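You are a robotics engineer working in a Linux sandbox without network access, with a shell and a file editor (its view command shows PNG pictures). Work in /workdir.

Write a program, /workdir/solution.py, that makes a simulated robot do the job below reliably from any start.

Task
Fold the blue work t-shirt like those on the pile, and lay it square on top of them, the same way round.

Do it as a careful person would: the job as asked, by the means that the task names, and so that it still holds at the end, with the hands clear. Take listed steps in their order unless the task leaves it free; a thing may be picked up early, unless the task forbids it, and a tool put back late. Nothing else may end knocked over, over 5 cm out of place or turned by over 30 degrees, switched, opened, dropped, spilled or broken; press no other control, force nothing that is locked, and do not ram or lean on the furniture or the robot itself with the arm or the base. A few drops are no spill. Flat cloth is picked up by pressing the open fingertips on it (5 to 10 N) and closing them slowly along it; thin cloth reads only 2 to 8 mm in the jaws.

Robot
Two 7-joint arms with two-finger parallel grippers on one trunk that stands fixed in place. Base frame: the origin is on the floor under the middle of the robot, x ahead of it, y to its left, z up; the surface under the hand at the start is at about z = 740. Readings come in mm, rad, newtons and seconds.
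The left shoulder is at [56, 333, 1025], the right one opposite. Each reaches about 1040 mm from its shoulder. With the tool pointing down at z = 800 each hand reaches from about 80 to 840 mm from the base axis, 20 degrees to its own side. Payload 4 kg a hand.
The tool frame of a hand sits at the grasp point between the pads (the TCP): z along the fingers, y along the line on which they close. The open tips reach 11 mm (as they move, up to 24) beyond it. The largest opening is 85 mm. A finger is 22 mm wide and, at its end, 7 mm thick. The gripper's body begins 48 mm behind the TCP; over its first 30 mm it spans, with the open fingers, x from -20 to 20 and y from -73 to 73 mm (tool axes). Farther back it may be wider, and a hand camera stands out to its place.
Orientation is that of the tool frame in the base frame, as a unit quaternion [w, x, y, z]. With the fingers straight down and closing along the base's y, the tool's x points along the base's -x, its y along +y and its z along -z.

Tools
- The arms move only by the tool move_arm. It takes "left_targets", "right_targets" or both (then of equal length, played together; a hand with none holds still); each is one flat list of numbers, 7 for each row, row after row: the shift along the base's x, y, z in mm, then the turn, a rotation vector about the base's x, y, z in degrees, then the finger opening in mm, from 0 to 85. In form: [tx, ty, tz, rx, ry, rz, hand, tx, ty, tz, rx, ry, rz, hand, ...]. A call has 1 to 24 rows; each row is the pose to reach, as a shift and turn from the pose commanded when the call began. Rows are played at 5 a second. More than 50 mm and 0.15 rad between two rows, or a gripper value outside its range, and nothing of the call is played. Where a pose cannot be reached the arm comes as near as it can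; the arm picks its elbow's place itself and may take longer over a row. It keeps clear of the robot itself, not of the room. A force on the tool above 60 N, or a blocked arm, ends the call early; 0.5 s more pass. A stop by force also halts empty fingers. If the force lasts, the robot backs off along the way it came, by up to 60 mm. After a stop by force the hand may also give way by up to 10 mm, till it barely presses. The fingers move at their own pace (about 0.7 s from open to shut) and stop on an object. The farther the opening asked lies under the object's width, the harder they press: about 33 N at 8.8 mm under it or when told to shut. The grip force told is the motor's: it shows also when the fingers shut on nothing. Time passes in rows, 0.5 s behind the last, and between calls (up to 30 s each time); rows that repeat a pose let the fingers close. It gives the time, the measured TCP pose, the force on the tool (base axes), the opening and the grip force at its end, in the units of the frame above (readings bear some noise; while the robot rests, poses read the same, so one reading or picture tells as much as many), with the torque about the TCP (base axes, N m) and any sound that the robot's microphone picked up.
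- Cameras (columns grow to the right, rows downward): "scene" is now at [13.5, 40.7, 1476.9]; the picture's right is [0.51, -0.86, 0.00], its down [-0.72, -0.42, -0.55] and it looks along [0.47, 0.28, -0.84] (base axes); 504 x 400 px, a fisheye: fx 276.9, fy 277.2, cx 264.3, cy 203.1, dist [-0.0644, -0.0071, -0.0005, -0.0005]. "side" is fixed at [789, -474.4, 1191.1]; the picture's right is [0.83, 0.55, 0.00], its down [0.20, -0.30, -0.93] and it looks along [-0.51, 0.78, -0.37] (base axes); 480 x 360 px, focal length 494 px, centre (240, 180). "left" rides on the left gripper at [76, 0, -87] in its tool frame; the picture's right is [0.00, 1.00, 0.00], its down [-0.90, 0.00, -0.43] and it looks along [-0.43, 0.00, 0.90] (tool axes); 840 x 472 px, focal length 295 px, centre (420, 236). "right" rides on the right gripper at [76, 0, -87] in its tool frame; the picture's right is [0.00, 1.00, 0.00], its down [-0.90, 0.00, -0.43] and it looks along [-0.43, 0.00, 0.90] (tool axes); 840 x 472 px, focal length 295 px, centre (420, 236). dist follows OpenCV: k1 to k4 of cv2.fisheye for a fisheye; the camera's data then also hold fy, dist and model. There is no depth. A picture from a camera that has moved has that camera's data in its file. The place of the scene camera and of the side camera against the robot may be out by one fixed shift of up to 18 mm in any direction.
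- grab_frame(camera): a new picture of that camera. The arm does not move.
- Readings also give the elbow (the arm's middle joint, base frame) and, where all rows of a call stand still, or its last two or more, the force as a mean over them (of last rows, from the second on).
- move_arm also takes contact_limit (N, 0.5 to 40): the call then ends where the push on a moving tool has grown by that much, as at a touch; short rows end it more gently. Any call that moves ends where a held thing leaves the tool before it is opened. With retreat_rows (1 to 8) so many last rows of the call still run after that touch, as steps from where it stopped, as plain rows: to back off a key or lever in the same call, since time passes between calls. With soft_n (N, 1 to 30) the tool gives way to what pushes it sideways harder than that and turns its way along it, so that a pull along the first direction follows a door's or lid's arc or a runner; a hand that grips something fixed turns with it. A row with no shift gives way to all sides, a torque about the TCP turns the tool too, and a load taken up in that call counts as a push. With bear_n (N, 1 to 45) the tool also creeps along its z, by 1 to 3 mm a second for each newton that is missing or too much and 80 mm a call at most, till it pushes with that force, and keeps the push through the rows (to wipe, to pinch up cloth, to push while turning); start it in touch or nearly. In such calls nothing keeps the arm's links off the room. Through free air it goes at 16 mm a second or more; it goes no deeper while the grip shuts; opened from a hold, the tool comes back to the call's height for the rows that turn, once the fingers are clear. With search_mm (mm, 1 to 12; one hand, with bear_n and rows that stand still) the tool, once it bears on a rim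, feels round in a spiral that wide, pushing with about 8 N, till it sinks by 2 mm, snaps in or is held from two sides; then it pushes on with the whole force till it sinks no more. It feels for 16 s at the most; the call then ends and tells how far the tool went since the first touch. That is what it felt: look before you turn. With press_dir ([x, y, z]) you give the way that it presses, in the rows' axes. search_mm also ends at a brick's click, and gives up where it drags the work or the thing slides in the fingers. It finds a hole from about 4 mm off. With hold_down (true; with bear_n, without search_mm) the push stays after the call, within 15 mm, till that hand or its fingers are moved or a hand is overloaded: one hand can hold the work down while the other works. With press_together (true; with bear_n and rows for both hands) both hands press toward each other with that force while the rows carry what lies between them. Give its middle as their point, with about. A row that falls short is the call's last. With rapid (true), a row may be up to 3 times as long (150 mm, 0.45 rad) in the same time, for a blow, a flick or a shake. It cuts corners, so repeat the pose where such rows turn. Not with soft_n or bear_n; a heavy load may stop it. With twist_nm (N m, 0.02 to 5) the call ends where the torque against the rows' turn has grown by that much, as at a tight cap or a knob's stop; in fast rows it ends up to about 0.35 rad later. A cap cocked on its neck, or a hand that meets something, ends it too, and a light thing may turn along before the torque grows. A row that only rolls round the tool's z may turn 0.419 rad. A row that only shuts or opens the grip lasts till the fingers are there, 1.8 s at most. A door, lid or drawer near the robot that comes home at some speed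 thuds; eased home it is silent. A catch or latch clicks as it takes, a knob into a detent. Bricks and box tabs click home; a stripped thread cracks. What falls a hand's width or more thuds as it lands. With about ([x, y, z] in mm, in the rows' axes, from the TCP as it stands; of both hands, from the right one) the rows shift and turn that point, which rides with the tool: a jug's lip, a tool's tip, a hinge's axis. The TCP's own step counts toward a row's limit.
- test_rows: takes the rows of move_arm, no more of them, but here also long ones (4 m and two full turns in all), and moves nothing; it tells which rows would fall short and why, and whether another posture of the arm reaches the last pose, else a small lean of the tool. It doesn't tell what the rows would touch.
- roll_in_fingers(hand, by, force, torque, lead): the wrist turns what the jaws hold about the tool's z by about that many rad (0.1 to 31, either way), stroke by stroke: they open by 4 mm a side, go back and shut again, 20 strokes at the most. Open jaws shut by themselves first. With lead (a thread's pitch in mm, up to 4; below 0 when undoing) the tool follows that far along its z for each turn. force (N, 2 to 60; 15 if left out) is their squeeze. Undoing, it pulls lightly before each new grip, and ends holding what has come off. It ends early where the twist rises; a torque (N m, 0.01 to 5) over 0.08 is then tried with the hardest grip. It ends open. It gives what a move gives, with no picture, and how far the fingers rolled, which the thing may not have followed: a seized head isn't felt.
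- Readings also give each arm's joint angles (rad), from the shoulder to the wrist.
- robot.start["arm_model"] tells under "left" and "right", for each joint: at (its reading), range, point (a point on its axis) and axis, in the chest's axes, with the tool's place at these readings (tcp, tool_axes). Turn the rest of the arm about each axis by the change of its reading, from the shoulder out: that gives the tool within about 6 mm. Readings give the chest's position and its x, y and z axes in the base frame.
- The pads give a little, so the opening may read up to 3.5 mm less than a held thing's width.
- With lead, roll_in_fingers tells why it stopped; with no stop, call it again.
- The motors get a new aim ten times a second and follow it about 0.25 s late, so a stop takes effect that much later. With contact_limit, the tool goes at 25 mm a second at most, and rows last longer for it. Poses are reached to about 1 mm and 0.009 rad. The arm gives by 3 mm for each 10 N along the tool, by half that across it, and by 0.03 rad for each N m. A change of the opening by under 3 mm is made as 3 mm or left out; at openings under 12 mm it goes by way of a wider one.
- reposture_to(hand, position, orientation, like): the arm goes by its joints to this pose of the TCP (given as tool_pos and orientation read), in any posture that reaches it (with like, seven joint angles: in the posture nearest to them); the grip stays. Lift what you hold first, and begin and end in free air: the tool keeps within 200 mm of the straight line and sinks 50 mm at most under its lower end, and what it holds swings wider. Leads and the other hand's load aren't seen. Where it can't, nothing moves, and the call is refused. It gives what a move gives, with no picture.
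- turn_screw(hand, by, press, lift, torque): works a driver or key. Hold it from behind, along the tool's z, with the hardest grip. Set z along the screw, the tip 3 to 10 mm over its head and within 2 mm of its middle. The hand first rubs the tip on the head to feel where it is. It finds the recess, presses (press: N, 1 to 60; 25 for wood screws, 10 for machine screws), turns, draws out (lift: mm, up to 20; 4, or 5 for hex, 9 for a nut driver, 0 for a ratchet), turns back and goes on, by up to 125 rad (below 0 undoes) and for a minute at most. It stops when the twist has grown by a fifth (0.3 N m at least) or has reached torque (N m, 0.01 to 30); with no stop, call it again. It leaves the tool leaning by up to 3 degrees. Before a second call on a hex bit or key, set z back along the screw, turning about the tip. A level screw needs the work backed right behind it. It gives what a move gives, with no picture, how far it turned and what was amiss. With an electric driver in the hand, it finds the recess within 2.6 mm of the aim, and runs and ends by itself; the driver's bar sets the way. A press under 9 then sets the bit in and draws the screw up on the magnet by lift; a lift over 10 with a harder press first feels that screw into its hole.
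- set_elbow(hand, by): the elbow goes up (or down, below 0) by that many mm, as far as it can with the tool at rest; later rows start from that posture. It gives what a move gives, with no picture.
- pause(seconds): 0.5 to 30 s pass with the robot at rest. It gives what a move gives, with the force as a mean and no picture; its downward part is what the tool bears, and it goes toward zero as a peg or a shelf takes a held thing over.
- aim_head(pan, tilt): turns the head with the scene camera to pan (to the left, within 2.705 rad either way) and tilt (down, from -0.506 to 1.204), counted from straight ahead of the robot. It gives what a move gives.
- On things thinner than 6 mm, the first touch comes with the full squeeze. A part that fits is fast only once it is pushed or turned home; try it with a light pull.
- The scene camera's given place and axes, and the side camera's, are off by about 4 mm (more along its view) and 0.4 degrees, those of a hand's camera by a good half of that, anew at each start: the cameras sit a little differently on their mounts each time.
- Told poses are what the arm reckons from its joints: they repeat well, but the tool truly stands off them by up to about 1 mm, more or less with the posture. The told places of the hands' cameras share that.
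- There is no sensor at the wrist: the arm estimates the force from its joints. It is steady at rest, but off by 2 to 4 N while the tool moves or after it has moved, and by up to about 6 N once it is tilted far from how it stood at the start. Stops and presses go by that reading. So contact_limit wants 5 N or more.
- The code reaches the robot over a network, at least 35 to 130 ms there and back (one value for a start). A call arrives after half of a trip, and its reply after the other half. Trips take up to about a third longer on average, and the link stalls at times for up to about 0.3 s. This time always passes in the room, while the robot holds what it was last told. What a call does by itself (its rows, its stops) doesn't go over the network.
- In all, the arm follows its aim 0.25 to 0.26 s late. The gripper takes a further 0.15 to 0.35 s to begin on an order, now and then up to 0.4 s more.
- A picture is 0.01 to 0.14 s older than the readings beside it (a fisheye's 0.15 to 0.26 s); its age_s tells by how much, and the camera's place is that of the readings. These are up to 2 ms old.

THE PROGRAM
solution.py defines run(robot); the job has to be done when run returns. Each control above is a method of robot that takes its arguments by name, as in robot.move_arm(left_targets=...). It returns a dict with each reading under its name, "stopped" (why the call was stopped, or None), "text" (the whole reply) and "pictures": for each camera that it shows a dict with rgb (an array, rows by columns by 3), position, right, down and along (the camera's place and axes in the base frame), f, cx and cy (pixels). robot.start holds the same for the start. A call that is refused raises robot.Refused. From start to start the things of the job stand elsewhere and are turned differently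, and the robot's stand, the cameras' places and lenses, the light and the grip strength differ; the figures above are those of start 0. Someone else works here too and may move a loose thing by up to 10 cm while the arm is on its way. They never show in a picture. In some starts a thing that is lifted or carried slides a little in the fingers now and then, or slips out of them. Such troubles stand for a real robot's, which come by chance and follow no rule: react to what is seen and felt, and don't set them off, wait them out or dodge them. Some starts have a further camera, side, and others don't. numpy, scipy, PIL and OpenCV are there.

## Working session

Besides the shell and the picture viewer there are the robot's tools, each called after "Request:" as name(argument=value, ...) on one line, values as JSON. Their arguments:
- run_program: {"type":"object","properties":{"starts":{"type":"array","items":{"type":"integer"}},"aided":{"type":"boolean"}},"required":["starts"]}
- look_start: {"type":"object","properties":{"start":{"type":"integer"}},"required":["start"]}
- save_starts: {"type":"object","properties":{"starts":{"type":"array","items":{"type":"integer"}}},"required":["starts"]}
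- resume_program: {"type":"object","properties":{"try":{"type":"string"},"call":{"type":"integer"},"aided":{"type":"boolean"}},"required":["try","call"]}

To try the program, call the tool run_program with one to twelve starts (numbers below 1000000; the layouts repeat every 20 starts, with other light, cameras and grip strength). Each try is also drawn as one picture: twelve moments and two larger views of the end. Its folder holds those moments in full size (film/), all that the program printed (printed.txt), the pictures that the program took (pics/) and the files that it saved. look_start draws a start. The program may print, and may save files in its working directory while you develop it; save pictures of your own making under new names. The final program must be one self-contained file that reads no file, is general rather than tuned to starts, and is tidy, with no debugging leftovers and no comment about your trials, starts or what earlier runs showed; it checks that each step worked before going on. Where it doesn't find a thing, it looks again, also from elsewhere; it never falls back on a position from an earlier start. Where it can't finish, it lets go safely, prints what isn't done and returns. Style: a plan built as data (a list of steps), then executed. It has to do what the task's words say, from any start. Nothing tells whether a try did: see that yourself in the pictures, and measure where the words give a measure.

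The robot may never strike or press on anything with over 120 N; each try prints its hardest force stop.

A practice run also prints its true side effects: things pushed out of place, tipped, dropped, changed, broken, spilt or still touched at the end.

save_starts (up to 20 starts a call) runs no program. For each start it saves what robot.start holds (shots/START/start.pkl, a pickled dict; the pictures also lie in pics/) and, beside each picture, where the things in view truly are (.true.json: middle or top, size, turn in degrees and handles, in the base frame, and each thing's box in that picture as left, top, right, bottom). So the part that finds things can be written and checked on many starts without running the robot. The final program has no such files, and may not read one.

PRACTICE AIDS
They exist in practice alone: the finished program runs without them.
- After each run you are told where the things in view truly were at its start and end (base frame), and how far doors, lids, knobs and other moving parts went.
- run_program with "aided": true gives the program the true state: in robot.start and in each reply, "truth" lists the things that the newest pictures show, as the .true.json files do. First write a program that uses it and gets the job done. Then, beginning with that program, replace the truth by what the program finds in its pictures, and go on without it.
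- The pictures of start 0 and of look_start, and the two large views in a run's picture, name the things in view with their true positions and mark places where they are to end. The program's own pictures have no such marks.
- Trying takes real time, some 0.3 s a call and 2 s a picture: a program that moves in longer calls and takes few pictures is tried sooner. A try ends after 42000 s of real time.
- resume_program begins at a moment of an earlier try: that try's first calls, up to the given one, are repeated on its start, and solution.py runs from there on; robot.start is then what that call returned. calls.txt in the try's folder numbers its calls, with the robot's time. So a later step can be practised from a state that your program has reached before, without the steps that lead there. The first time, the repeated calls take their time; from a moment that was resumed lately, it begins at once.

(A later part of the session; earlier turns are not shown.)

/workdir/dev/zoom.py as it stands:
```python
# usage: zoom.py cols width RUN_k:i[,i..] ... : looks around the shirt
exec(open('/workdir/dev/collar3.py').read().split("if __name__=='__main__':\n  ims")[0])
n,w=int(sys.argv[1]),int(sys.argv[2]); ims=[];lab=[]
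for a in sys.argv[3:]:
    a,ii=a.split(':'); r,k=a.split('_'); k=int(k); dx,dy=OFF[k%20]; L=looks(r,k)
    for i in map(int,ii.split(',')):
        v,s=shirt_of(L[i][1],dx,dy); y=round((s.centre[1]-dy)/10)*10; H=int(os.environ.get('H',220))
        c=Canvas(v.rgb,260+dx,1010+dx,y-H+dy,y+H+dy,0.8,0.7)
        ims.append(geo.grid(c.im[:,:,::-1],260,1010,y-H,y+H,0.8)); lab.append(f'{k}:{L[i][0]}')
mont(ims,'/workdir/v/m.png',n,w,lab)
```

Request:
run_program(starts=[187,194,195,180,182,191], aided=true)

```text
start 187: the program ran to its end; ended at 412 s after 204 calls; force stops 0; side effects: none; picture: runs/047_start187/film.png
truly, at the start (base frame, mm): blue work t-shirt middle [539.0, -268.0, 777.0], its own corners (two of the hem, then the upper outer ends) [[459.0, -338.0, 742.0], [523.0, -239.0, 742.0], [416.0, -190.0, 741.0], [512.0, -337.0, 741.0]], the middle of its top edge [608.0, -137.0, 742.0], 14% lying open; folded blue t-shirt middle [431.0, -702.0, 769.0], turned -89.0 degrees; folded blue t-shirt middle [448.0, -697.0, 749.0], turned -91.0 degrees; red towel middle [433.0, 247.0, 767.0], its own corners [[403.0, 268.0, 745.0], [359.0, 145.0, 745.0], [509.0, 203.0, 768.0], [527.0, 364.0, 741.0]], 25% lying open; brush pot middle [586.0, 145.0, 765.0], turned -90.0 degrees; steel tray middle [397.0, 237.0, 752.0], turned -90.0 degrees; pot brush middle [684.0, 155.0, 802.0], turned -90.0 degrees; pot strainer middle [570.0, 241.0, 760.0], turned -90.0 degrees
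truly, at the end (base frame, mm): blue work t-shirt middle [423.0, -701.0, 793.0], its own corners (two of the hem, then the upper outer ends) [[597.0, -654.0, 781.0], [575.0, -794.0, 788.0], [464.0, -785.0, 796.0], [482.0, -630.0, 788.0]], the middle of its top edge [593.0, -696.0, 781.0], 26% lying open

start 194: the program ran to its end; ended at 595 s after 296 calls; force stops 0; side effects: none; picture: runs/047_start194/film.png
truly, at the start (base frame, mm): blue work t-shirt middle [448.0, 8.0, 777.0], its own corners (two of the hem, then the upper outer ends) [[342.0, 12.0, 742.0], [456.0, 41.0, 742.0], [411.0, 149.0, 741.0], [381.0, -24.0, 741.0]], the middle of its top edge [588.0, 57.0, 742.0], 15% lying open; folded blue t-shirt middle [381.0, -452.0, 769.0], turned -89.0 degrees; folded blue t-shirt middle [398.0, -447.0, 749.0], turned -91.0 degrees; pot brush middle [634.0, 405.0, 802.0], turned -90.0 degrees; brush pot middle [536.0, 395.0, 765.0], turned -90.0 degrees
truly, at the end (base frame, mm): blue work t-shirt middle [367.0, -450.0, 793.0], its own corners (two of the hem, then the upper outer ends) [[510.0, -386.0, 781.0], [498.0, -573.0, 799.0], [450.0, -494.0, 784.0], [437.0, -390.0, 795.0]], the middle of its top edge [551.0, -455.0, 781.0], 28% lying open; red towel middle [383.0, 497.0, 767.0], its own corners [[353.0, 518.0, 745.0], [309.0, 395.0, 745.0], [459.0, 453.0, 768.0], [477.0, 614.0, 741.0]], 25% lying open; pot funnel middle [520.0, 573.0, 762.0], turned -90.0 degrees; steel tray middle [347.0, 487.0, 752.0], turned -90.0 degrees; pot strainer middle [520.0, 491.0, 760.0], turned -90.0 degrees; pot brush middle [634.0, 405.0, 802.0], turned -90.0 degrees; dust lid middle [608.0, 487.0, 750.0], turned -90.0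 degrees; brush pot middle [536.0, 395.0, 765.0], turned -90.0 degrees

start 195: the program ran to its end; ended at 484 s after 223 calls; force stops 0; side effects: none; picture: runs/047_start195/film.png
truly, at the start (base frame, mm): blue work t-shirt middle [612.0, -512.0, 777.0], its own corners (two of the hem, then the upper outer ends) [[508.0, -539.0, 742.0], [610.0, -478.0, 742.0], [536.0, -387.0, 741.0], [556.0, -561.0, 741.0]], the middle of its top edge [732.0, -425.0, 742.0], 14% lying open; red towel middle [533.0, 47.0, 767.0], its own corners [[503.0, 68.0, 745.0], [459.0, -55.0, 745.0], [609.0, 3.0, 768.0], [627.0, 165.0, 741.0]], 25% lying open; steel tray middle [497.0, 37.0, 752.0], turned -90.0 degrees; brush pot middle [686.0, -55.0, 765.0], turned -90.0 degrees; pot strainer middle [670.0, 41.0, 760.0], turned -90.0 degrees; pot funnel middle [670.0, 123.0, 762.0], turned -90.0 degrees; pot brush middle [784.0, -45.0, 802.0], turned -90.0 degrees; dust lid middle [758.0, 37.0, 750.0], turned -90.0 degrees; brush block middle [784.0, -45.0, 753.0], turned -90.0 degrees
truly, at the end (base frame, mm): blue work t-shirt middle [525.0, -886.0, 792.0], its own corners (two of the hem, then the upper outer ends) [[698.0, -785.0, 791.0], [677.0, -988.0, 783.0], [615.0, -992.0, 797.0], [603.0, -788.0, 790.0]], the middle of its top edge [692.0, -891.0, 781.0], 29% lying open

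start 180: the program ran to its end; ended at 341 s after 171 calls; force stops 0; side effects: none; picture: runs/047_start180/film.png
truly, at the start (base frame, mm): blue work t-shirt middle [571.0, 43.0, 777.0], its own corners (two of the hem, then the upper outer ends) [[466.0, 22.0, 742.0], [571.0, 77.0, 742.0], [502.0, 172.0, 741.0], [513.0, -3.0, 741.0]], the middle of its top edge [696.0, 124.0, 742.0], 14% lying open; folded blue t-shirt middle [481.0, -352.0, 769.0], turned -89.0 degrees; folded blue t-shirt middle [498.0, -347.0, 749.0], turned -91.0 degrees; brush pot middle [636.0, 495.0, 765.0], turned -90.0 degrees; pot brush middle [734.0, 505.0, 802.0], turned -90.0 degrees
truly, at the end (base frame, mm): blue work t-shirt middle [477.0, -350.0, 793.0], its own corners (two of the hem, then the upper outer ends) [[615.0, -288.0, 788.0], [605.0, -446.0, 797.0], [569.0, -421.0, 798.0], [541.0, -304.0, 787.0]], the middle of its top edge [654.0, -341.0, 781.0], 28% lying open; red towel middle [482.0, 597.0, 767.0], its own corners [[453.0, 618.0, 745.0], [409.0, 495.0, 745.0], [559.0, 553.0, 768.0], [577.0, 715.0, 741.0]], 25% lying open; steel tray middle [447.0, 587.0, 752.0], turned -90.0 degrees; pot funnel middle [620.0, 673.0, 762.0], turned -90.0 degrees; pot strainer middle [620.0, 591.0, 760.0], turned -90.0 degrees

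start 182: the program ran to its end; ended at 333 s after 162 calls; force stops 0; side effects: none; picture: runs/047_start182/film.png
truly, at the start (base frame, mm): blue work t-shirt middle [539.0, -83.0, 777.0], its own corners (two of the hem, then the upper outer ends) [[453.0, -147.0, 742.0], [525.0, -53.0, 742.0], [421.0, 4.0, 741.0], [506.0, -150.0, 741.0]], the middle of its top edge [617.0, 43.0, 742.0], 14% lying open; folded blue t-shirt middle [431.0, -502.0, 769.0], turned -89.0 degrees; folded blue t-shirt middle [448.0, -497.0, 749.0], turned -91.0 degrees; brush pot middle [586.0, 345.0, 765.0], turned -90.0 degrees; pot brush middle [684.0, 355.0, 802.0], turned -90.0 degrees
truly, at the end (base frame, mm): blue work t-shirt middle [419.0, -503.0, 794.0], its own corners (two of the hem, then the upper outer ends) [[576.0, -482.0, 789.0], [531.0, -577.0, 800.0], [494.0, -576.0, 792.0], [482.0, -431.0, 795.0]], the middle of its top edge [597.0, -498.0, 781.0], 27% lying open; red towel middle [432.0, 447.0, 767.0], its own corners [[403.0, 468.0, 745.0], [359.0, 345.0, 745.0], [509.0, 403.0, 768.0], [527.0, 565.0, 741.0]], 25% lying open; pot funnel middle [570.0, 523.0, 762.0], turned -90.0 degrees; steel tray middle [397.0, 437.0, 752.0], turned -90.0 degrees; pot strainer middle [570.0, 441.0, 760.0], turned -90.0 degrees

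start 191: the program ran to its end; ended at 340 s after 161 calls; force stops 0; side effects: none; picture: runs/047_start191/film.png
truly, at the start (base frame, mm): blue work t-shirt middle [570.0, 46.0, 777.0], its own corners (two of the hem, then the upper outer ends) [[464.0, 48.0, 742.0], [578.0, 79.0, 742.0], [531.0, 187.0, 741.0], [503.0, 13.0, 741.0]], the middle of its top edge [709.0, 98.0, 742.0], 14% lying open; folded blue t-shirt middle [481.0, -352.0, 769.0], turned -89.0 degrees; brush pot middle [636.0, 495.0, 765.0], turned -90.0 degrees; folded blue t-shirt middle [498.0, -347.0, 749.0], turned -91.0 degrees; red towel middle [482.0, 597.0, 767.0], its own corners [[453.0, 618.0, 745.0], [409.0, 495.0, 745.0], [559.0, 553.0, 768.0], [577.0, 715.0, 741.0]], 25% lying open; steel tray middle [447.0, 587.0, 752.0], turned -90.0 degrees; pot brush middle [734.0, 505.0, 802.0], turned -90.0 degrees; pot strainer middle [620.0, 591.0, 760.0], turned -90.0 degrees; brush block middle [734.0, 505.0, 753.0], turned -90.0 degrees
truly, at the end (base frame, mm): blue work t-shirt middle [465.0, -365.0, 791.0], its own corners (two of the hem, then the upper outer ends) [[620.0, -296.0, 781.0], [621.0, -499.0, 763.0], [556.0, -470.0, 792.0], [526.0, -310.0, 790.0]], the middle of its top edge [636.0, -358.0, 781.0], 28% lying open; red towel middle [482.0, 597.0, 767.0], its own corners [[453.0, 618.0, 745.0], [409.0, 495.0, 745.0], [559.0, 553.0, 768.0], [577.0, 715.0, 741.0]], 25% lying open; steel tray middle [447.0, 587.0, 752.0], turned -90.0 degrees; pot funnel middle [620.0, 673.0, 762.0], turned -90.0 degrees; pot strainer middle [620.0, 591.0, 760.0], turned -90.0 degrees
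```

```bash
cd /workdir && for k in 187 194 195 180 182 191; do echo $k; grep -E "trouble|^done|not done|Trace" runs/047_start$k/log.txt; done; C=3 W=480 python3 dev/place.py 047_187 047_194 047_195 047_180 047_182 047_191
```

```text
187
trouble: an arm did not get through (58 mm short)
done
194
trouble: the cloth did not come into the fingers
done
195
done
180
done
182
done
191
not done: an edge of the shirt lies 43 mm off the pile's
047_187 pile 355x273 +1.5 end 346x269 | beyond: far -0 near -6 left -5 right +15 | near edge r/l -4/-6 | bar [ 3. -4.] -2.9 lean 32/0 w 8.5/7.9
047_194 pile 358x274 +2.3 end 365x280 | beyond: far +10 near -0 left +2 right +7 | near edge r/l +0/-4 | bar [13. -8.] -1.7 lean 17/1 w 7.1/8.0
047_195 pile 356x280 +0.6 end 353x295 | beyond: far +1 near -2 left +16 right +16 | near edge r/l -4/-2 | bar [  6. -23.] -0.5 lean 25/1 w 7.6/8.1
047_180 pile 357x276 +1.1 end 361x276 | beyond: far +11 near -5 left +6 right +2 | near edge r/l -4/-4 | bar [19. -2.] -0.8 lean 0/1 w 8.1/8.1
047_182 pile 358x276 +0.8 end 362x266 | beyond: far +8 near +0 left -6 right -5 | near edge r/l +0/-8 | bar [10. -8.] -0.9 lean 15/1 w 7.2/8.0
047_191 pile 356x274 +1.3 end 350x304 | beyond: far -6 near -5 left -3 right +41 | near edge r/l -4/-5 | bar [ -6. -14.] -2.1 lean 0/1 w 8.1/7.3
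```

View /workdir/v/m.png

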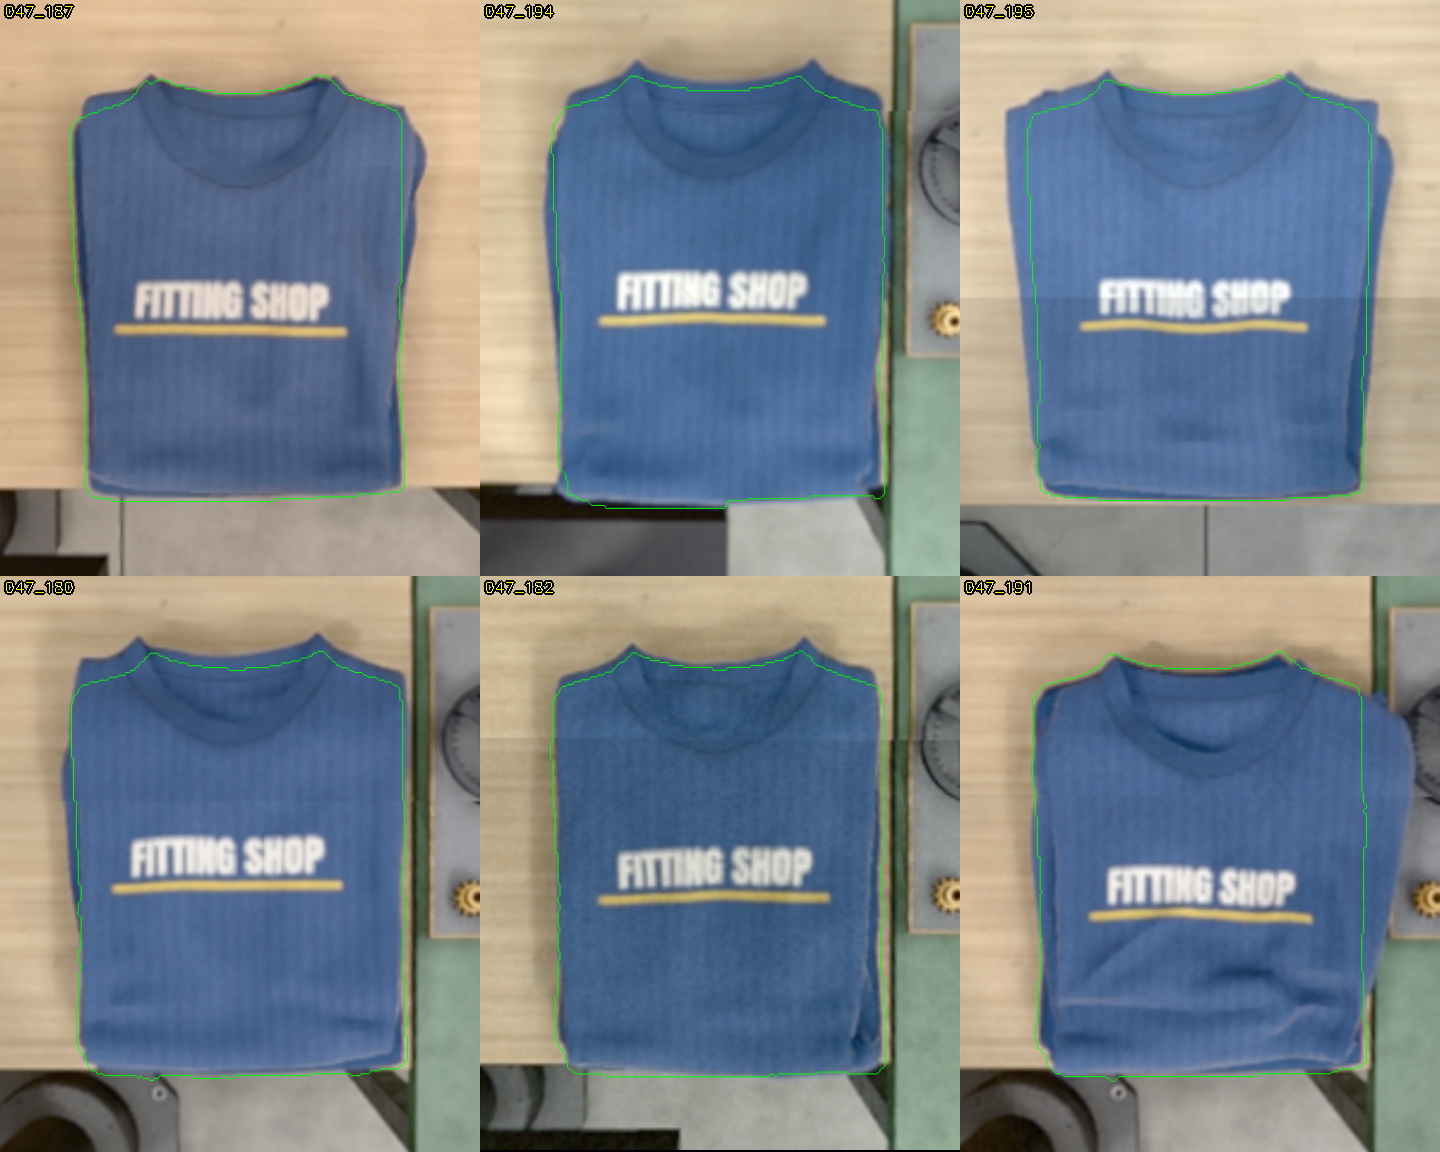

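```bash
cd /workdir && tail -3 runs/047_start194/log.txt | cut -c1-200; tail -3 runs/047_start191/log.txt | cut -c1-200; cat dev/looks.py; PAD=1 python3 dev/looks.py 047 10 200 191:4:14 195:4:14 187:4:14 180:4:14 182:4:14
```

```text
     truth {'centre': [367, -450, 793], 'top_z': 817, 'own_corners': [[510, -386, 781], [498, -573, 799], [450, -494, 784], [437, -390, 795]], 'neck': [551, -455, 781]} 0.3 pic 296
step: put the pile back in its place
done
     truth {'centre': [465, -365, 791], 'top_z': 821, 'own_corners': [[620, -296, 781], [621, -499, 763], [556, -470, 792], [526, -310, 790]], 'neck': [636, -358, 781]} 0.3 pic 161
step: put the pile back in its place
not done: an edge of the shirt lies 43 mm off the pile's
# usage: looks.py RUN cols width start[:from[:to]]...   mosaics of each look, in the T frame
exec(open('/workdir/dev/vt.py').read())
def looks(run,k):
    fs=[f for f in sorted(glob.glob(f'/workdir/runs/{run}_start{k}/pics/*_right.json')) if '/000_' not in f]
    fs=[f for f in fs if json.load(open(f))['position'][2]>1290]
    return [(fs[i].split('/')[-1][:3],[geo.load(f[:-5]+'.png') for f in fs[i:i+2]]) for i in range(0,len(fs)-1,2)]
if __name__=='__main__':
    run,n,w=sys.argv[1],int(sys.argv[2]),int(sys.argv[3]); ims=[];lab=[]
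    for a in sys.argv[4:]:
        a=[int(x) for x in a.split(':')]; k=a[0]; dx,dy=OFF[k%20]
        for name,P in looks(run,k)[(a[1] if len(a)>1 else 4):(a[2] if len(a)>2 else None)]:
            pile=P[0]['position'][1]-dy<-100 and OFF[k%20][1]>-560 and abs(P[0]['position'][1]-70)>5
            y=P[0]['position'][1]-dy if pile else 85
            v=TopView(P,795 if pile else 745); c=Canvas(v.rgb,220+dx,1010+dx,y-400+dy,y+400+dy,1.0,0.7)
            ims.append(geo.grid(c.im[:,:,::-1],220,1010,y-400,y+400,1.0)); lab.append(f'{k}:{name}')
        while len(ims)%n and os.environ.get('PAD'): ims.append(ims[-1]*0); lab.append('')
    mont(ims,'/workdir/v/m.png',n,w,lab)
```

View /workdir/v/m.png

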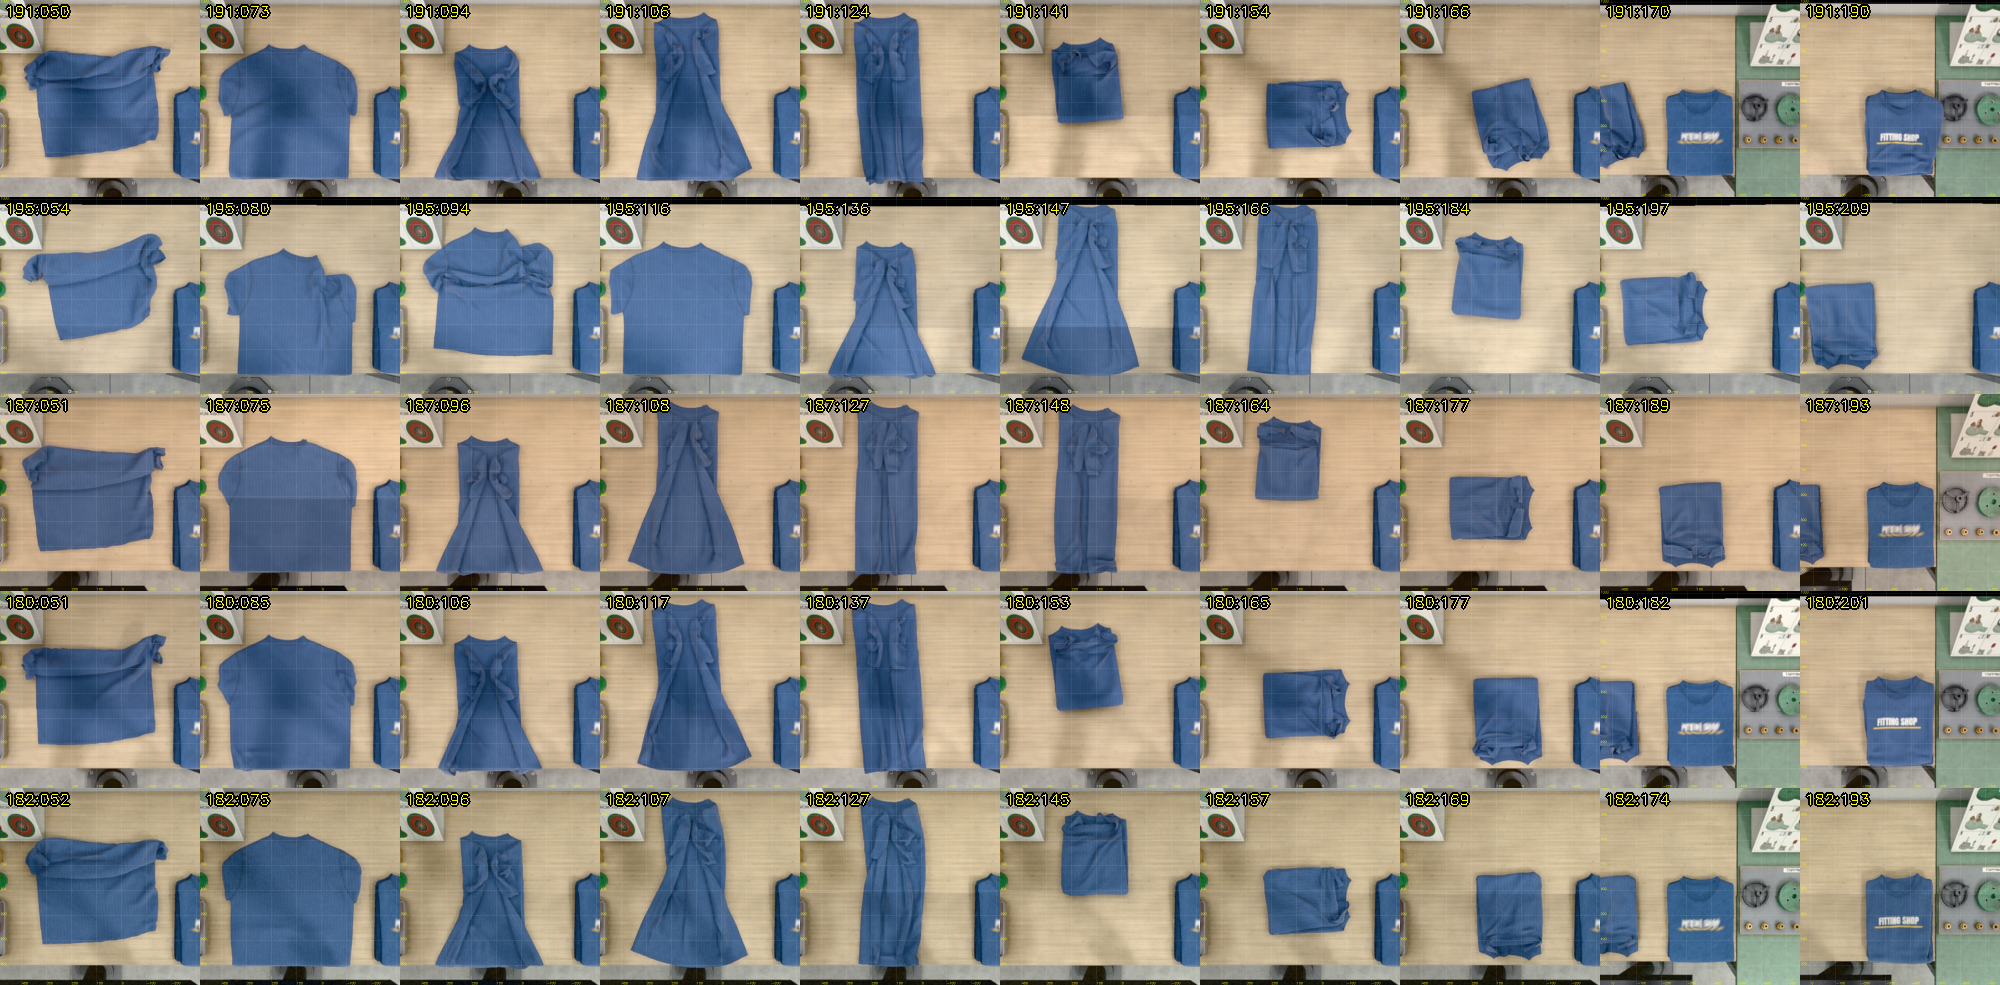

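```bash
cd /workdir && sed -n '/step: fold it in half/,$p' runs/047_start191/log.txt | cut -c1-260; python3 dev/zoom.py 4 480 047_191:8,9,10,11
```

```text
step: fold it in half
103 [take_edges.set_down] real 2797 t 226.3  | l [331, 205, 861] lean 0 F [-0.3, 0.1, -2.5] w 58.5 g 0.2 | r [330, 20, 861] lean 0 F [1.0, -0.6, 2.1] w 58.5 g 0.0
106 [take_edges.set_down] real 2848 t 228.8  | l [331, 204, 751] lean 5 F [-1.7, -1.1, -1.3] w 58.5 g 0.1 | r [331, 20, 750] lean 5 F [0.7, -1.1, 2.3] w 58.5 g 0.0
107 [take_edges.set_down] real 2905 t 230.0  | l [331, 204, 744] lean 5 F [-2.6, -0.2, 7.5] w 58.8 g 1.7 | r [330, 20, 746] lean 5 F [1.7, -0.2, 4.6] w 58.5 g 0.4
108 [fold_in_half.take_edges] real 3353 t 237.9  | l [331, 204, 747] lean 5 F [-1.9, 0.0, 7.1] w 5.2 g 6.3 | r [332, 21, 748] lean 5 F [3.2, -1.4, 7.3] w 3.6 g 30.7
109 [fold_in_half.take_edges] real 3455 t 239.7  | l [331, 204, 752] lean 5 F [-1.8, -1.2, -1.2] w 2.9 g 30.8
110 [fold_in_half.carry] real 3558 t 241.8  | l [230, 200, 756] lean 14 F [0.8, -0.1, 0.5] w 2.9 g 31.0 | r [239, 15, 755] lean 1 F [1.4, 0.7, 1.3] w 3.1 g 30.5
111 [fold_in_half.fold_over] real 3787 t 247.5  | l [763, 227, 772] lean 2 F [-1.2, -1.5, 1.9] w 2.9 g 30.5 | r [772, 42, 771] lean 19 F [2.9, 0.9, 2.4] w 3.1 g 30.9
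112 [fold_over.release] real 3852 t 248.9  | l [763, 227, 772] lean 3 F [-1.1, -1.5, 1.0] w 33.5 g 0.1 | r [771, 42, 771] lean 19 F [3.6, 0.6, 1.7] w 34.3 g 0.0
113 [fold_over.release] real 3903 t 250.3  | l [784, 228, 890] lean 11 F [-0.8, 0.4, -3.1] w 33.5 g 0.0 | r [794, 44, 891] lean 25 F [1.0, -1.3, -1.3] w 34.3 g 0.0
114 [see_shirt.take_pictures] real 3919 t 254.4  | l [389, 607, 1098] lean 0 F [-0.3, -2.0, -2.4] w 33.5 g 0.0 | r [354, 63, 1197] lean 7 F [0.5, -0.7, 3.5] w 85.3 g 0.1
116 [see_shirt.take_pictures] real 3921 t 255.9  | r [475, 63, 1234] lean 28 F [1.3, -0.2, -0.3] w 85.3 g 0.2
     truth {'centre': [667, 135, 756], 'top_z': 801, 'own_corners': [[722, 95, 789], [779, 181, 799], [676, 222, 756], [719, 92, 757]], 'neck': [835, 157, 742]} 0.2 pic 117
step: turn it round on the table
118 [slide.set_down] real 3925 t 260.1  | l [560, 217, 861] lean 0 F [-1.1, 0.2, -0.5] w 39.5 g 0.0 | r [787, 57, 861] lean 25 F [2.0, 0.1, -0.3] w 40.0 g 0.0
121 [slide.set_down] real 3954 t 261.7  | l [560, 217, 754] lean 0 F [0.0, -2.4, 1.7] w 39.5 g 0.2 | r [787, 58, 762] lean 23 F [2.8, 0.7, 1.8] w 40.0 g 0.2
122 [slide.set_down] real 4015 t 262.9  | l [560, 217, 752] lean 0 F [-0.8, -2.1, 2.7] w 40.0 g 0.1 | r [787, 57, 758] lean 23 F [2.0, -0.4, 2.5] w 40.0 g 0.2
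123 [turn_round.slide] real 4229 t 267.2  | l [637, 168, 749] lean 0 F [-1.8, 0.2, 5.0] w 40.0 g 1.4 | r [456, -44, 751] lean 0 F [2.7, 0.3, 4.5] w 40.3 g 0.9
124 [turn_round.slide] real 4272 t 268.4  | l [636, 167, 837] lean 0 F [2.2, -3.1, 0.3] w 39.5 g 0.0 | r [456, -44, 840] lean 0 F [2.5, 0.2, 1.2] w 40.0 g 0.0
125 [see_shirt.take_pictures] real 4293 t 271.8  | l [389, 606, 1097] lean 1 F [-0.2, -1.7, -1.6] w 39.5 g 0.1 | r [355, 65, 1198] lean 6 F [2.9, 0.4, 1.3] w 85.3 g 0.1
127 [see_shirt.take_pictures] real 4295 t 274.0  | r [477, 64, 1235] lean 28 F [2.2, 0.2, 0.1] w 85.3 g 0.1
     truth {'centre': [547, 68, 755], 'top_z': 801, 'own_corners': [[506, 12, 786], [587, -51, 794], [636, 55, 756], [501, 20, 757]], 'neck': [559, -99, 742]} 0.2 pic 128
129 [slide.set_down] real 4299 t 278.8  | l [458, 162, 861] lean 0 F [0.7, -1.3, -0.7] w 39.5 g 0.0 | r [644, -42, 863] lean 0 F [2.1, -0.5, 0.9] w 40.0 g 0.1
132 [slide.set_down] real 4314 t 280.4  | l [458, 162, 753] lean 0 F [-0.6, -2.4, 1.9] w 39.5 g 0.4 | r [644, -42, 756] lean 0 F [2.7, -0.5, 4.5] w 40.0 g 0.0
133 [slide.set_down] real 4344 t 281.6  | l [458, 162, 752] lean 0 F [0.0, -2.2, 2.6] w 39.5 g 0.8 | r [644, -42, 756] lean 0 F [2.7, -0.4, 4.6] w 40.0 g 0.2
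134 [turn_round.slide] real 4475 t 285.8  | l [598, 144, 749] lean 0 F [-0.9, 0.8, 5.3] w 40.0 g 0.5 | r [386, -37, 746] lean 0 F [2.2, -0.9, 3.0] w 40.3 g 0.9
135 [turn_round.slide] real 4514 t 287.0  | l [597, 142, 835] lean 0 F [1.1, -0.8, -1.7] w 39.5 g 0.1 | r [386, -38, 835] lean 0 F [1.7, 0.6, 0.7] w 40.0 g 0.1
136 [see_shirt.take_pictures] real 4525 t 291.2  | l [388, 605, 1097] lean 0 F [1.5, -0.9, -1.3] w 39.5 g 0.0 | r [354, 64, 1198] lean 6 F [1.9, -0.2, 1.4] w 85.3 g 0.1
138 [see_shirt.take_pictures] real 4527 t 292.7  | r [476, 63, 1235] lean 28 F [2.5, -0.1, 0.7] w 85.3 g 0.0
     truth {'centre': [522, 49, 754], 'top_z': 799, 'own_corners': [[459, 73, 786], [364, -16, 765], [532, -38, 756], [467, 81, 757]], 'neck': [363, -8, 742]} 0.2 pic 139
step: bring the pile within reach
140 [see_pile.take_pictures] real 4530 t 296.9  | l [388, 605, 1097] lean 0 F [2.0, -0.6, -0.7] w 39.5 g 0.0 | r [355, -351, 1198] lean 6 F [2.6, -0.4, 0.3] w 85.3 g 0.0
142 [see_pile.take_pictures] real 4532 t 299.0  | r [475, -352, 1236] lean 28 F [1.7, 0.1, -1.2] w 85.3 g 0.1
     truth {'centre': [522, 49, 754], 'top_z': 799, 'own_corners': [[459, 73, 786], [364, -16, 765], [532, -38, 756], [467, 81, 757]], 'neck': [363, -8, 742]} 0.2 pic 143
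step: lay the shirt on the pile
145 [lay_on_pile.unwind] real 4536 t 305.1  | r [476, -352, 1237] lean 28 F [2.2, -0.8, -1.0] w 85.3 g 0.1
146 [take_edges.set_down] real 4539 t 309.7  | l [627, 176, 861] lean 1 F [-0.1, -1.9, -1.8] w 50.7 g 0.1 | r [674, -7, 863] lean 3 F [2.2, 0.7, 1.4] w 52.0 g 0.0
149 [take_edges.set_down] real 4548 t 312.1  | l [627, 175, 754] lean 11 F [0.4, -2.5, 0.3] w 50.7 g 0.0 | r [674, -7, 763] lean 39 F [3.1, -1.4, 3.7] w 52.0 g 0.1
150 [take_edges.set_down] real 4570 t 313.2  | l [628, 176, 745] lean 11 F [0.0, -0.5, 0.1] w 50.7 g 0.4 | r [673, -7, 758] lean 39 F [2.4, 0.5, 3.9] w 52.0 g 0.0
151 [lay_on_pile.take_edges] real 4664 t 318.2  | l [629, 175, 748] lean 11 F [-0.3, -0.7, 6.6] w 8.1 g 29.7 | r [674, -6, 754] lean 40 F [2.3, -0.8, 7.7] w 7.5 g 21.2
152 [lay_on_pile.carry] real 4872 t 323.6  | l [638, -180, 1132] lean 34 F [-0.4, -2.3, -3.4] w 7.5 g 28.2 | r [648, -373, 1125] lean 7 F [1.7, -1.1, 0.3] w 6.5 g 17.7
153 [lay_on_pile.carry] real 4957 t 326.2  | l [665, -257, 1122] lean 44 F [-1.3, -0.2, -2.6] w 7.5 g 27.9 | r [664, -450, 1116] lean 10 F [3.9, 1.1, 0.1] w 6.5 g 17.4
155 [lay_on_pile.carry] real 5143 t 329.9  | l [329, -255, 793] lean 0 F [3.5, -1.6, 6.7] w 8.1 g 29.5 | r [335, -448, 793] lean 1 F [8.0, 0.4, 11.0] w 7.3 g 19.7
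156 [lay_on_pile.release] real 5251 t 332.2  | l [330, -256, 795] lean 0 F [-0.4, -1.4, -0.2] w 40.3 g 0.1 | r [335, -449, 794] lean 2 F [2.4, -1.0, 0.7] w 40.3 g 0.1
157 [lay_on_pile.release] real 5274 t 333.8  | l [323, -254, 908] lean 1 F [1.5, -1.9, -1.5] w 40.3 g 0.1 | r [330, -448, 909] lean 0 F [1.1, 0.3, 1.1] w 40.8 g 0.0
step: check how it lies
158 [see_pile.take_pictures] real 5278 t 338.8  | l [389, 607, 1094] lean 0 F [-1.1, -1.7, 0.2] w 40.3 g 0.1 | r [354, -353, 1195] lean 6 F [1.4, -1.8, 1.7] w 85.3 g 0.0
160 [see_pile.take_pictures] real 5279 t 340.3  | r [476, -352, 1233] lean 28 F [-0.1, -1.8, -0.9] w 85.3 g 0.1
     truth {'centre': [465, -365, 791], 'top_z': 821, 'own_corners': [[620, -296, 781], [621, -499, 763], [556, -470, 792], [526, -310, 790]], 'neck': [636, -358, 781]} 0.3 pic 161
step: put the pile back in its place
not done: an edge of the shirt lies 43 mm off the pile's
```

View /workdir/v/m.png

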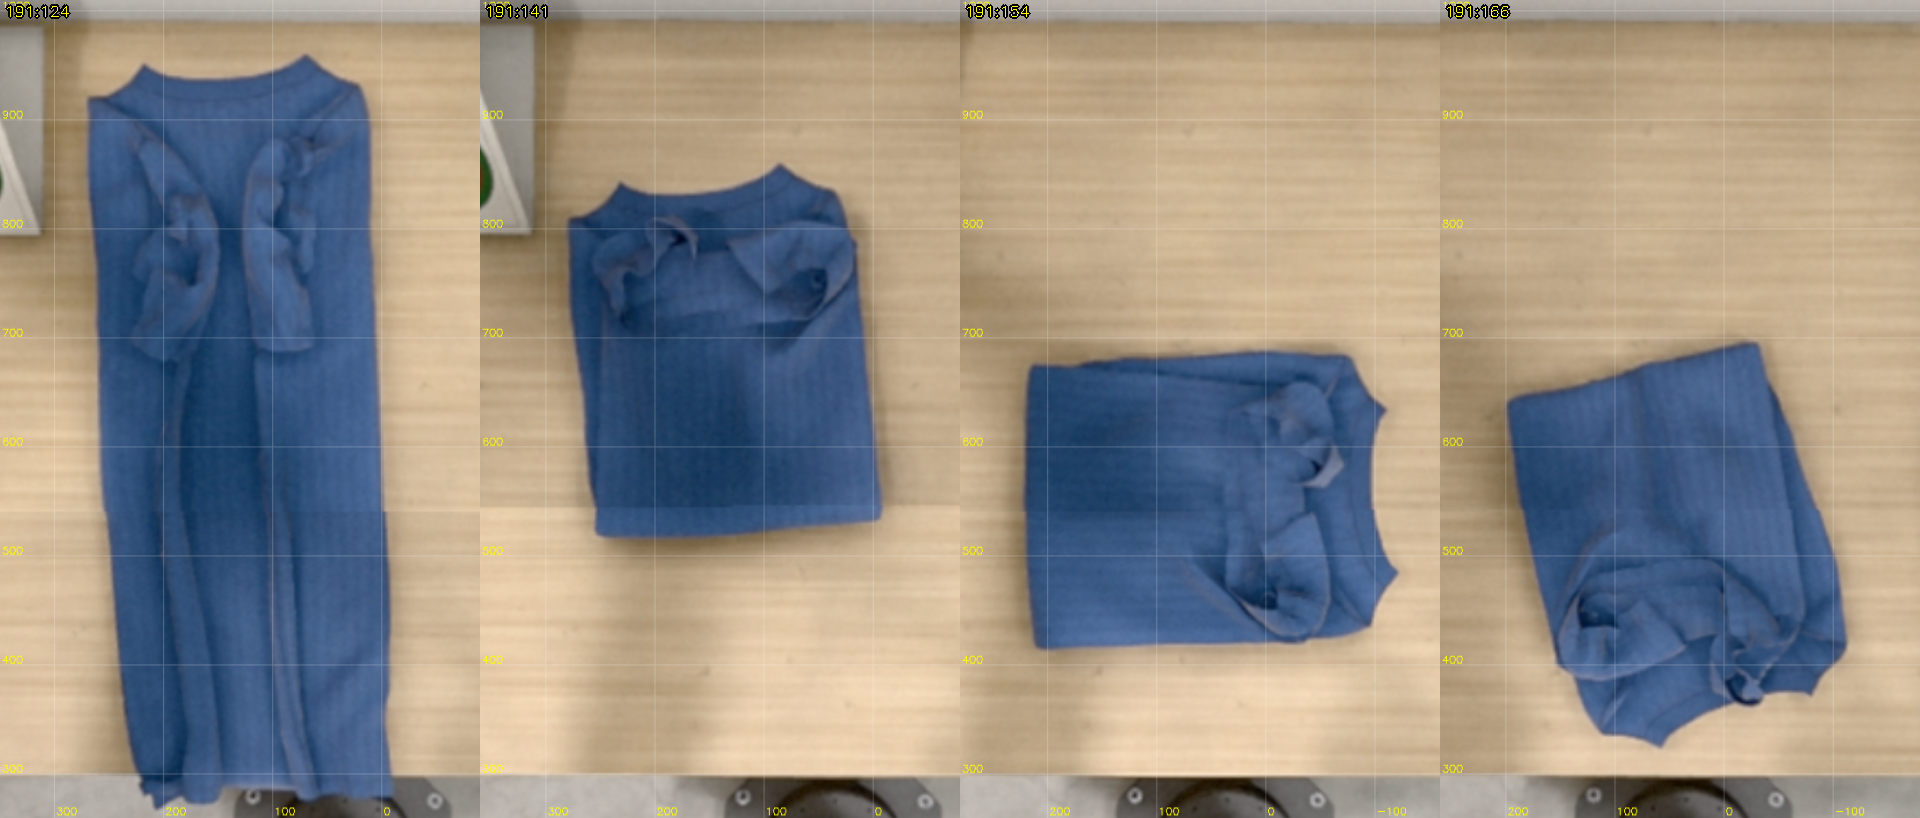

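```bash
cd /workdir && for k in 191 180 182 187 195 194; do echo == $k; grep -B1 -A11 'step: bring the hem' runs/047_start$k/log.txt | grep -v take_pictures | cut -c1-220; done
```

```text
== 191
     truth {'centre': [525, 131, 739], 'top_z': 793, 'own_corners': [[273, -104, 642], [282, 363, 653], [673, 205, 758], [679, 92, 763]], 'neck': [816, 135, 742]} 0.5 pic 76
step: bring the hem on to the table
77 [slide.set_down] real 1896 t 179.6  | l [703, 133, 858] lean 0 F [-1.1, -2.3, -1.0] w 85.3 g 0.0
79 [slide.set_down] real 1960 t 181.9  | l [703, 133, 738] lean 0 F [0.1, -2.2, 1.9] w 85.3 g 0.2
80 [slide.set_down] real 2019 t 183.1  | l [703, 132, 736] lean 0 F [-0.7, -2.0, 3.8] w 85.3 g 0.4
81 [slide_up.slide] real 2097 t 184.8  | l [878, 129, 736] lean 25 F [-3.3, -2.0, 5.1] w 86.1 g 1.3
82 [slide_up.slide] real 2149 t 186.6  | l [877, 130, 820] lean 27 F [-0.7, -1.5, -1.7] w 85.3 g 0.2
     truth {'centre': [635, 125, 749], 'top_z': 790, 'own_corners': [[335, -126, 742], [289, 340, 744], [781, 214, 759], [818, 82, 758]], 'neck': [941, 144, 742]} 0.6 pic 86
step: fold in the lower sides
87 [pinch.set_down] real 2161 t 197.9  | l [337, 305, 860] lean 1 F [-0.8, -1.3, -0.6] w 38.5 g 0.0 | r [348, -93, 860] lean 0 F [3.8, -1.2, 2.2] w 38.5 g 0.1
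90 [pinch.set_down] real 2169 t 199.5  | l [337, 305, 747] lean 1 F [0.6, -3.4, -0.9] w 38.5 g 0.0 | r [348, -94, 746] lean 0 F [1.9, 1.9, 1.7] w 38.5 g 0.0
== 180
     truth {'centre': [523, 129, 739], 'top_z': 788, 'own_corners': [[280, -109, 641], [259, 332, 646], [675, 187, 749], [666, 83, 760]], 'neck': [812, 134, 742]} 0.5 pic 86
step: bring the hem on to the table
87 [slide.set_down] real 2283 t 183.1  | l [711, 139, 859] lean 0 F [-1.4, 0.0, -0.1] w 85.2 g 0.0
89 [slide.set_down] real 2300 t 185.0  | l [710, 139, 739] lean 1 F [-1.4, 0.7, 0.5] w 85.2 g 0.0
90 [slide.set_down] real 2334 t 186.2  | l [711, 139, 737] lean 0 F [-1.3, 1.4, 3.3] w 85.2 g 0.2
91 [slide_up.slide] real 2386 t 187.9  | l [879, 142, 739] lean 25 F [-4.1, 0.3, 5.8] w 86.1 g 0.2
92 [slide_up.slide] real 2436 t 189.7  | l [878, 144, 822] lean 26 F [-0.4, 1.1, 0.6] w 85.2 g 0.1
     truth {'centre': [653, 128, 749], 'top_z': 790, 'own_corners': [[344, -124, 742], [315, 323, 747], [812, 194, 749], [814, 85, 761]], 'neck': [953, 145, 742]} 0.6 pic 96
step: fold in the lower sides
97 [pinch.set_down] real 2448 t 200.4  | l [339, 305, 858] lean 0 F [-1.0, 1.2, 0.6] w 38.0 g 0.0 | r [359, -88, 859] lean 0 F [-0.3, -0.4, 1.0] w 38.0 g 0.0
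100 [pinch.set_down] real 2492 t 202.7  | l [339, 306, 747] lean 0 F [-1.4, 0.6, 0.6] w 38.0 g 0.1 | r [359, -89, 747] lean 0 F [-0.3, -0.7, 0.1] w 38.0 g 0.1
== 182
     truth {'centre': [477, -28, 740], 'top_z': 793, 'own_corners': [[219, -254, 637], [235, 214, 660], [624, 16, 766], [633, -83, 762]], 'neck': [763, -23, 742]} 0.5 pic 76
step: bring the hem on to the table
77 [slide.set_down] real 1722 t 166.7  | r [661, -37, 858] lean 0 F [0.4, 0.1, -0.8] w 85.2 g 0.1
79 [slide.set_down] real 1729 t 168.4  | r [661, -37, 740] lean 0 F [0.0, -0.9, 3.8] w 85.2 g 0.1
80 [slide.set_down] real 1745 t 169.6  | r [661, -37, 739] lean 0 F [-0.8, -0.4, 5.1] w 85.6 g 0.1
81 [slide_up.slide] real 1776 t 171.3  | r [833, -42, 738] lean 22 F [-3.1, 0.6, 5.9] w 85.6 g 0.1
82 [slide_up.slide] real 1808 t 172.4  | r [831, -42, 824] lean 24 F [-1.6, 0.6, 0.4] w 85.2 g 0.1
     truth {'centre': [607, -31, 750], 'top_z': 792, 'own_corners': [[288, -254, 745], [308, 217, 745], [770, 16, 763], [754, -90, 765]], 'neck': [902, -26, 742]} 0.6 pic 86
step: fold in the lower sides
87 [pinch.set_down] real 1864 t 183.1  | l [321, 184, 857] lean 1 F [-1.1, 1.4, -0.5] w 36.8 g 0.1 | r [303, -226, 857] lean 1 F [-0.7, 1.1, 0.7] w 38.0 g 0.0
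90 [pinch.set_down] real 1878 t 184.7  | l [321, 184, 744] lean 1 F [0.1, 1.1, 0.4] w 36.8 g 0.3 | r [303, -226, 744] lean 1 F [1.2, 0.9, 2.6] w 38.0 g 0.2
== 187
     truth {'centre': [481, -225, 740], 'top_z': 792, 'own_corners': [[224, -461, 657], [236, 7, 653], [628, -160, 749], [624, -281, 772]], 'neck': [769, -225, 742]} 0.5 pic 78
step: bring the hem on to the table
79 [slide.set_down] real 1970 t 172.9  | r [670, -222, 858] lean 0 F [-0.4, -0.6, 1.0] w 85.1 g 0.0
81 [slide.set_down] real 1999 t 174.6  | r [671, -222, 737] lean 1 F [-0.7, -0.6, 0.4] w 85.1 g 0.5
82 [slide.set_down] real 2043 t 175.7  | r [671, -222, 735] lean 0 F [-1.2, -0.6, 4.3] w 85.7 g 0.9
83 [slide_up.slide] real 2112 t 177.5  | r [830, -219, 736] lean 14 F [-2.8, -0.4, 6.4] w 85.7 g 1.0
84 [slide_up.slide] real 2145 t 178.6  | r [830, -220, 822] lean 16 F [-0.1, 0.2, 1.7] w 84.8 g 0.1
     truth {'centre': [603, -217, 749], 'top_z': 793, 'own_corners': [[277, -445, 749], [291, 24, 744], [775, -153, 749], [758, -284, 770]], 'neck': [904, -224, 742]} 0.6 pic 88
step: fold in the lower sides
89 [pinch.set_down] real 2160 t 189.4  | l [305, -6, 854] lean 1 F [-0.5, 1.1, 0.8] w 37.3 g 0.0 | r [294, -414, 857] lean 0 F [-0.1, -0.2, 1.0] w 38.3 g 0.1
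92 [pinch.set_down] real 2168 t 191.0  | l [305, -6, 743] lean 1 F [-0.2, 2.7, 5.8] w 37.6 g 0.7 | r [294, -413, 744] lean 1 F [-0.5, -0.8, 0.4] w 38.3 g 0.2
== 195
     truth {'centre': [569, -404, 737], 'top_z': 785, 'own_corners': [[325, -628, 623], [333, -160, 645], [772, -353, 751], [727, -464, 759]], 'neck': [855, -403, 742]} 0.4 pic 110
step: bring the hem on to the table
111 [slide.set_down] real 3073 t 252.7  | r [757, -410, 855] lean 3 F [0.7, -0.5, -0.5] w 83.2 g 0.0
113 [slide.set_down] real 3100 t 254.3  | r [757, -410, 736] lean 0 F [-1.1, -0.8, 2.4] w 83.7 g 1.1
114 [slide.set_down] real 3150 t 255.5  | r [758, -410, 736] lean 0 F [-2.1, -0.9, 3.4] w 84.0 g 1.6
115 [slide_up.slide] real 3239 t 257.3  | r [934, -415, 740] lean 32 F [-2.2, 0.8, 9.0] w 85.7 g 2.6
116 [slide_up.slide] real 3279 t 258.3  | r [932, -414, 823] lean 33 F [1.8, 0.1, -0.9] w 83.2 g 0.0
     truth {'centre': [713, -407, 749], 'top_z': 784, 'own_corners': [[374, -626, 742], [406, -151, 743], [933, -362, 750], [884, -474, 759]], 'neck': [1012, -415, 742]} 0.6 pic 120
step: fold in the lower sides
121 [pinch.set_down] real 3307 t 270.2  | l [423, -177, 854] lean 1 F [-0.2, 0.2, 0.3] w 37.5 g 0.0 | r [397, -591, 854] lean 0 F [0.3, 0.5, 0.1] w 37.2 g 0.1
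124 [pinch.set_down] real 3324 t 271.8  | l [424, -178, 743] lean 1 F [-0.4, -0.7, 4.3] w 38.1 g 0.9 | r [398, -591, 743] lean 0 F [0.2, 0.1, 0.7] w 37.5 g 0.1
== 194
     truth {'centre': [543, -73, 750], 'top_z': 794, 'own_corners': [[199, -270, 748], [252, 174, 752], [721, -36, 752], [703, -131, 762]], 'neck': [843, -85, 742]} 0.6 pic 212
step: bring the hem on to the table
213 [slide.set_down] real 6521 t 438.8  | r [734, -87, 855] lean 6 F [-0.3, -0.1, -0.8] w 85.2 g 0.1
215 [slide.set_down] real 6528 t 440.4  | r [734, -87, 739] lean 3 F [-1.0, 0.3, 2.8] w 85.7 g 0.7
216 [slide.set_down] real 6543 t 441.6  | r [734, -87, 738] lean 3 F [-1.1, 0.8, 4.3] w 85.7 g 0.4
217 [slide_up.slide] real 6557 t 442.6  | r [782, -88, 739] lean 11 F [-1.5, 1.1, 4.7] w 85.7 g 0.5
218 [slide_up.slide] real 6567 t 443.6  | r [782, -89, 824] lean 13 F [0.3, 1.0, -1.9] w 85.2 g 0.1
     truth {'centre': [581, -73, 750], 'top_z': 789, 'own_corners': [[232, -266, 748], [291, 175, 751], [762, -36, 749], [739, -132, 762]], 'neck': [881, -87, 742]} 0.6 pic 222
step: fold in the lower sides
223 [pinch.set_down] real 6577 t 452.9  | l [312, 146, 857] lean 0 F [1.1, -1.5, 2.1] w 37.6 g 0.2 | r [258, -244, 858] lean 6 F [1.1, 0.2, 0.3] w 38.1 g 0.0
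226 [pinch.set_down] real 6588 t 455.3  | l [312, 145, 745] lean 0 F [1.0, 0.1, 2.2] w 37.6 g 0.0 | r [257, -244, 746] lean 7 F [1.0, 0.9, 0.1] w 38.1 g 0.0
```

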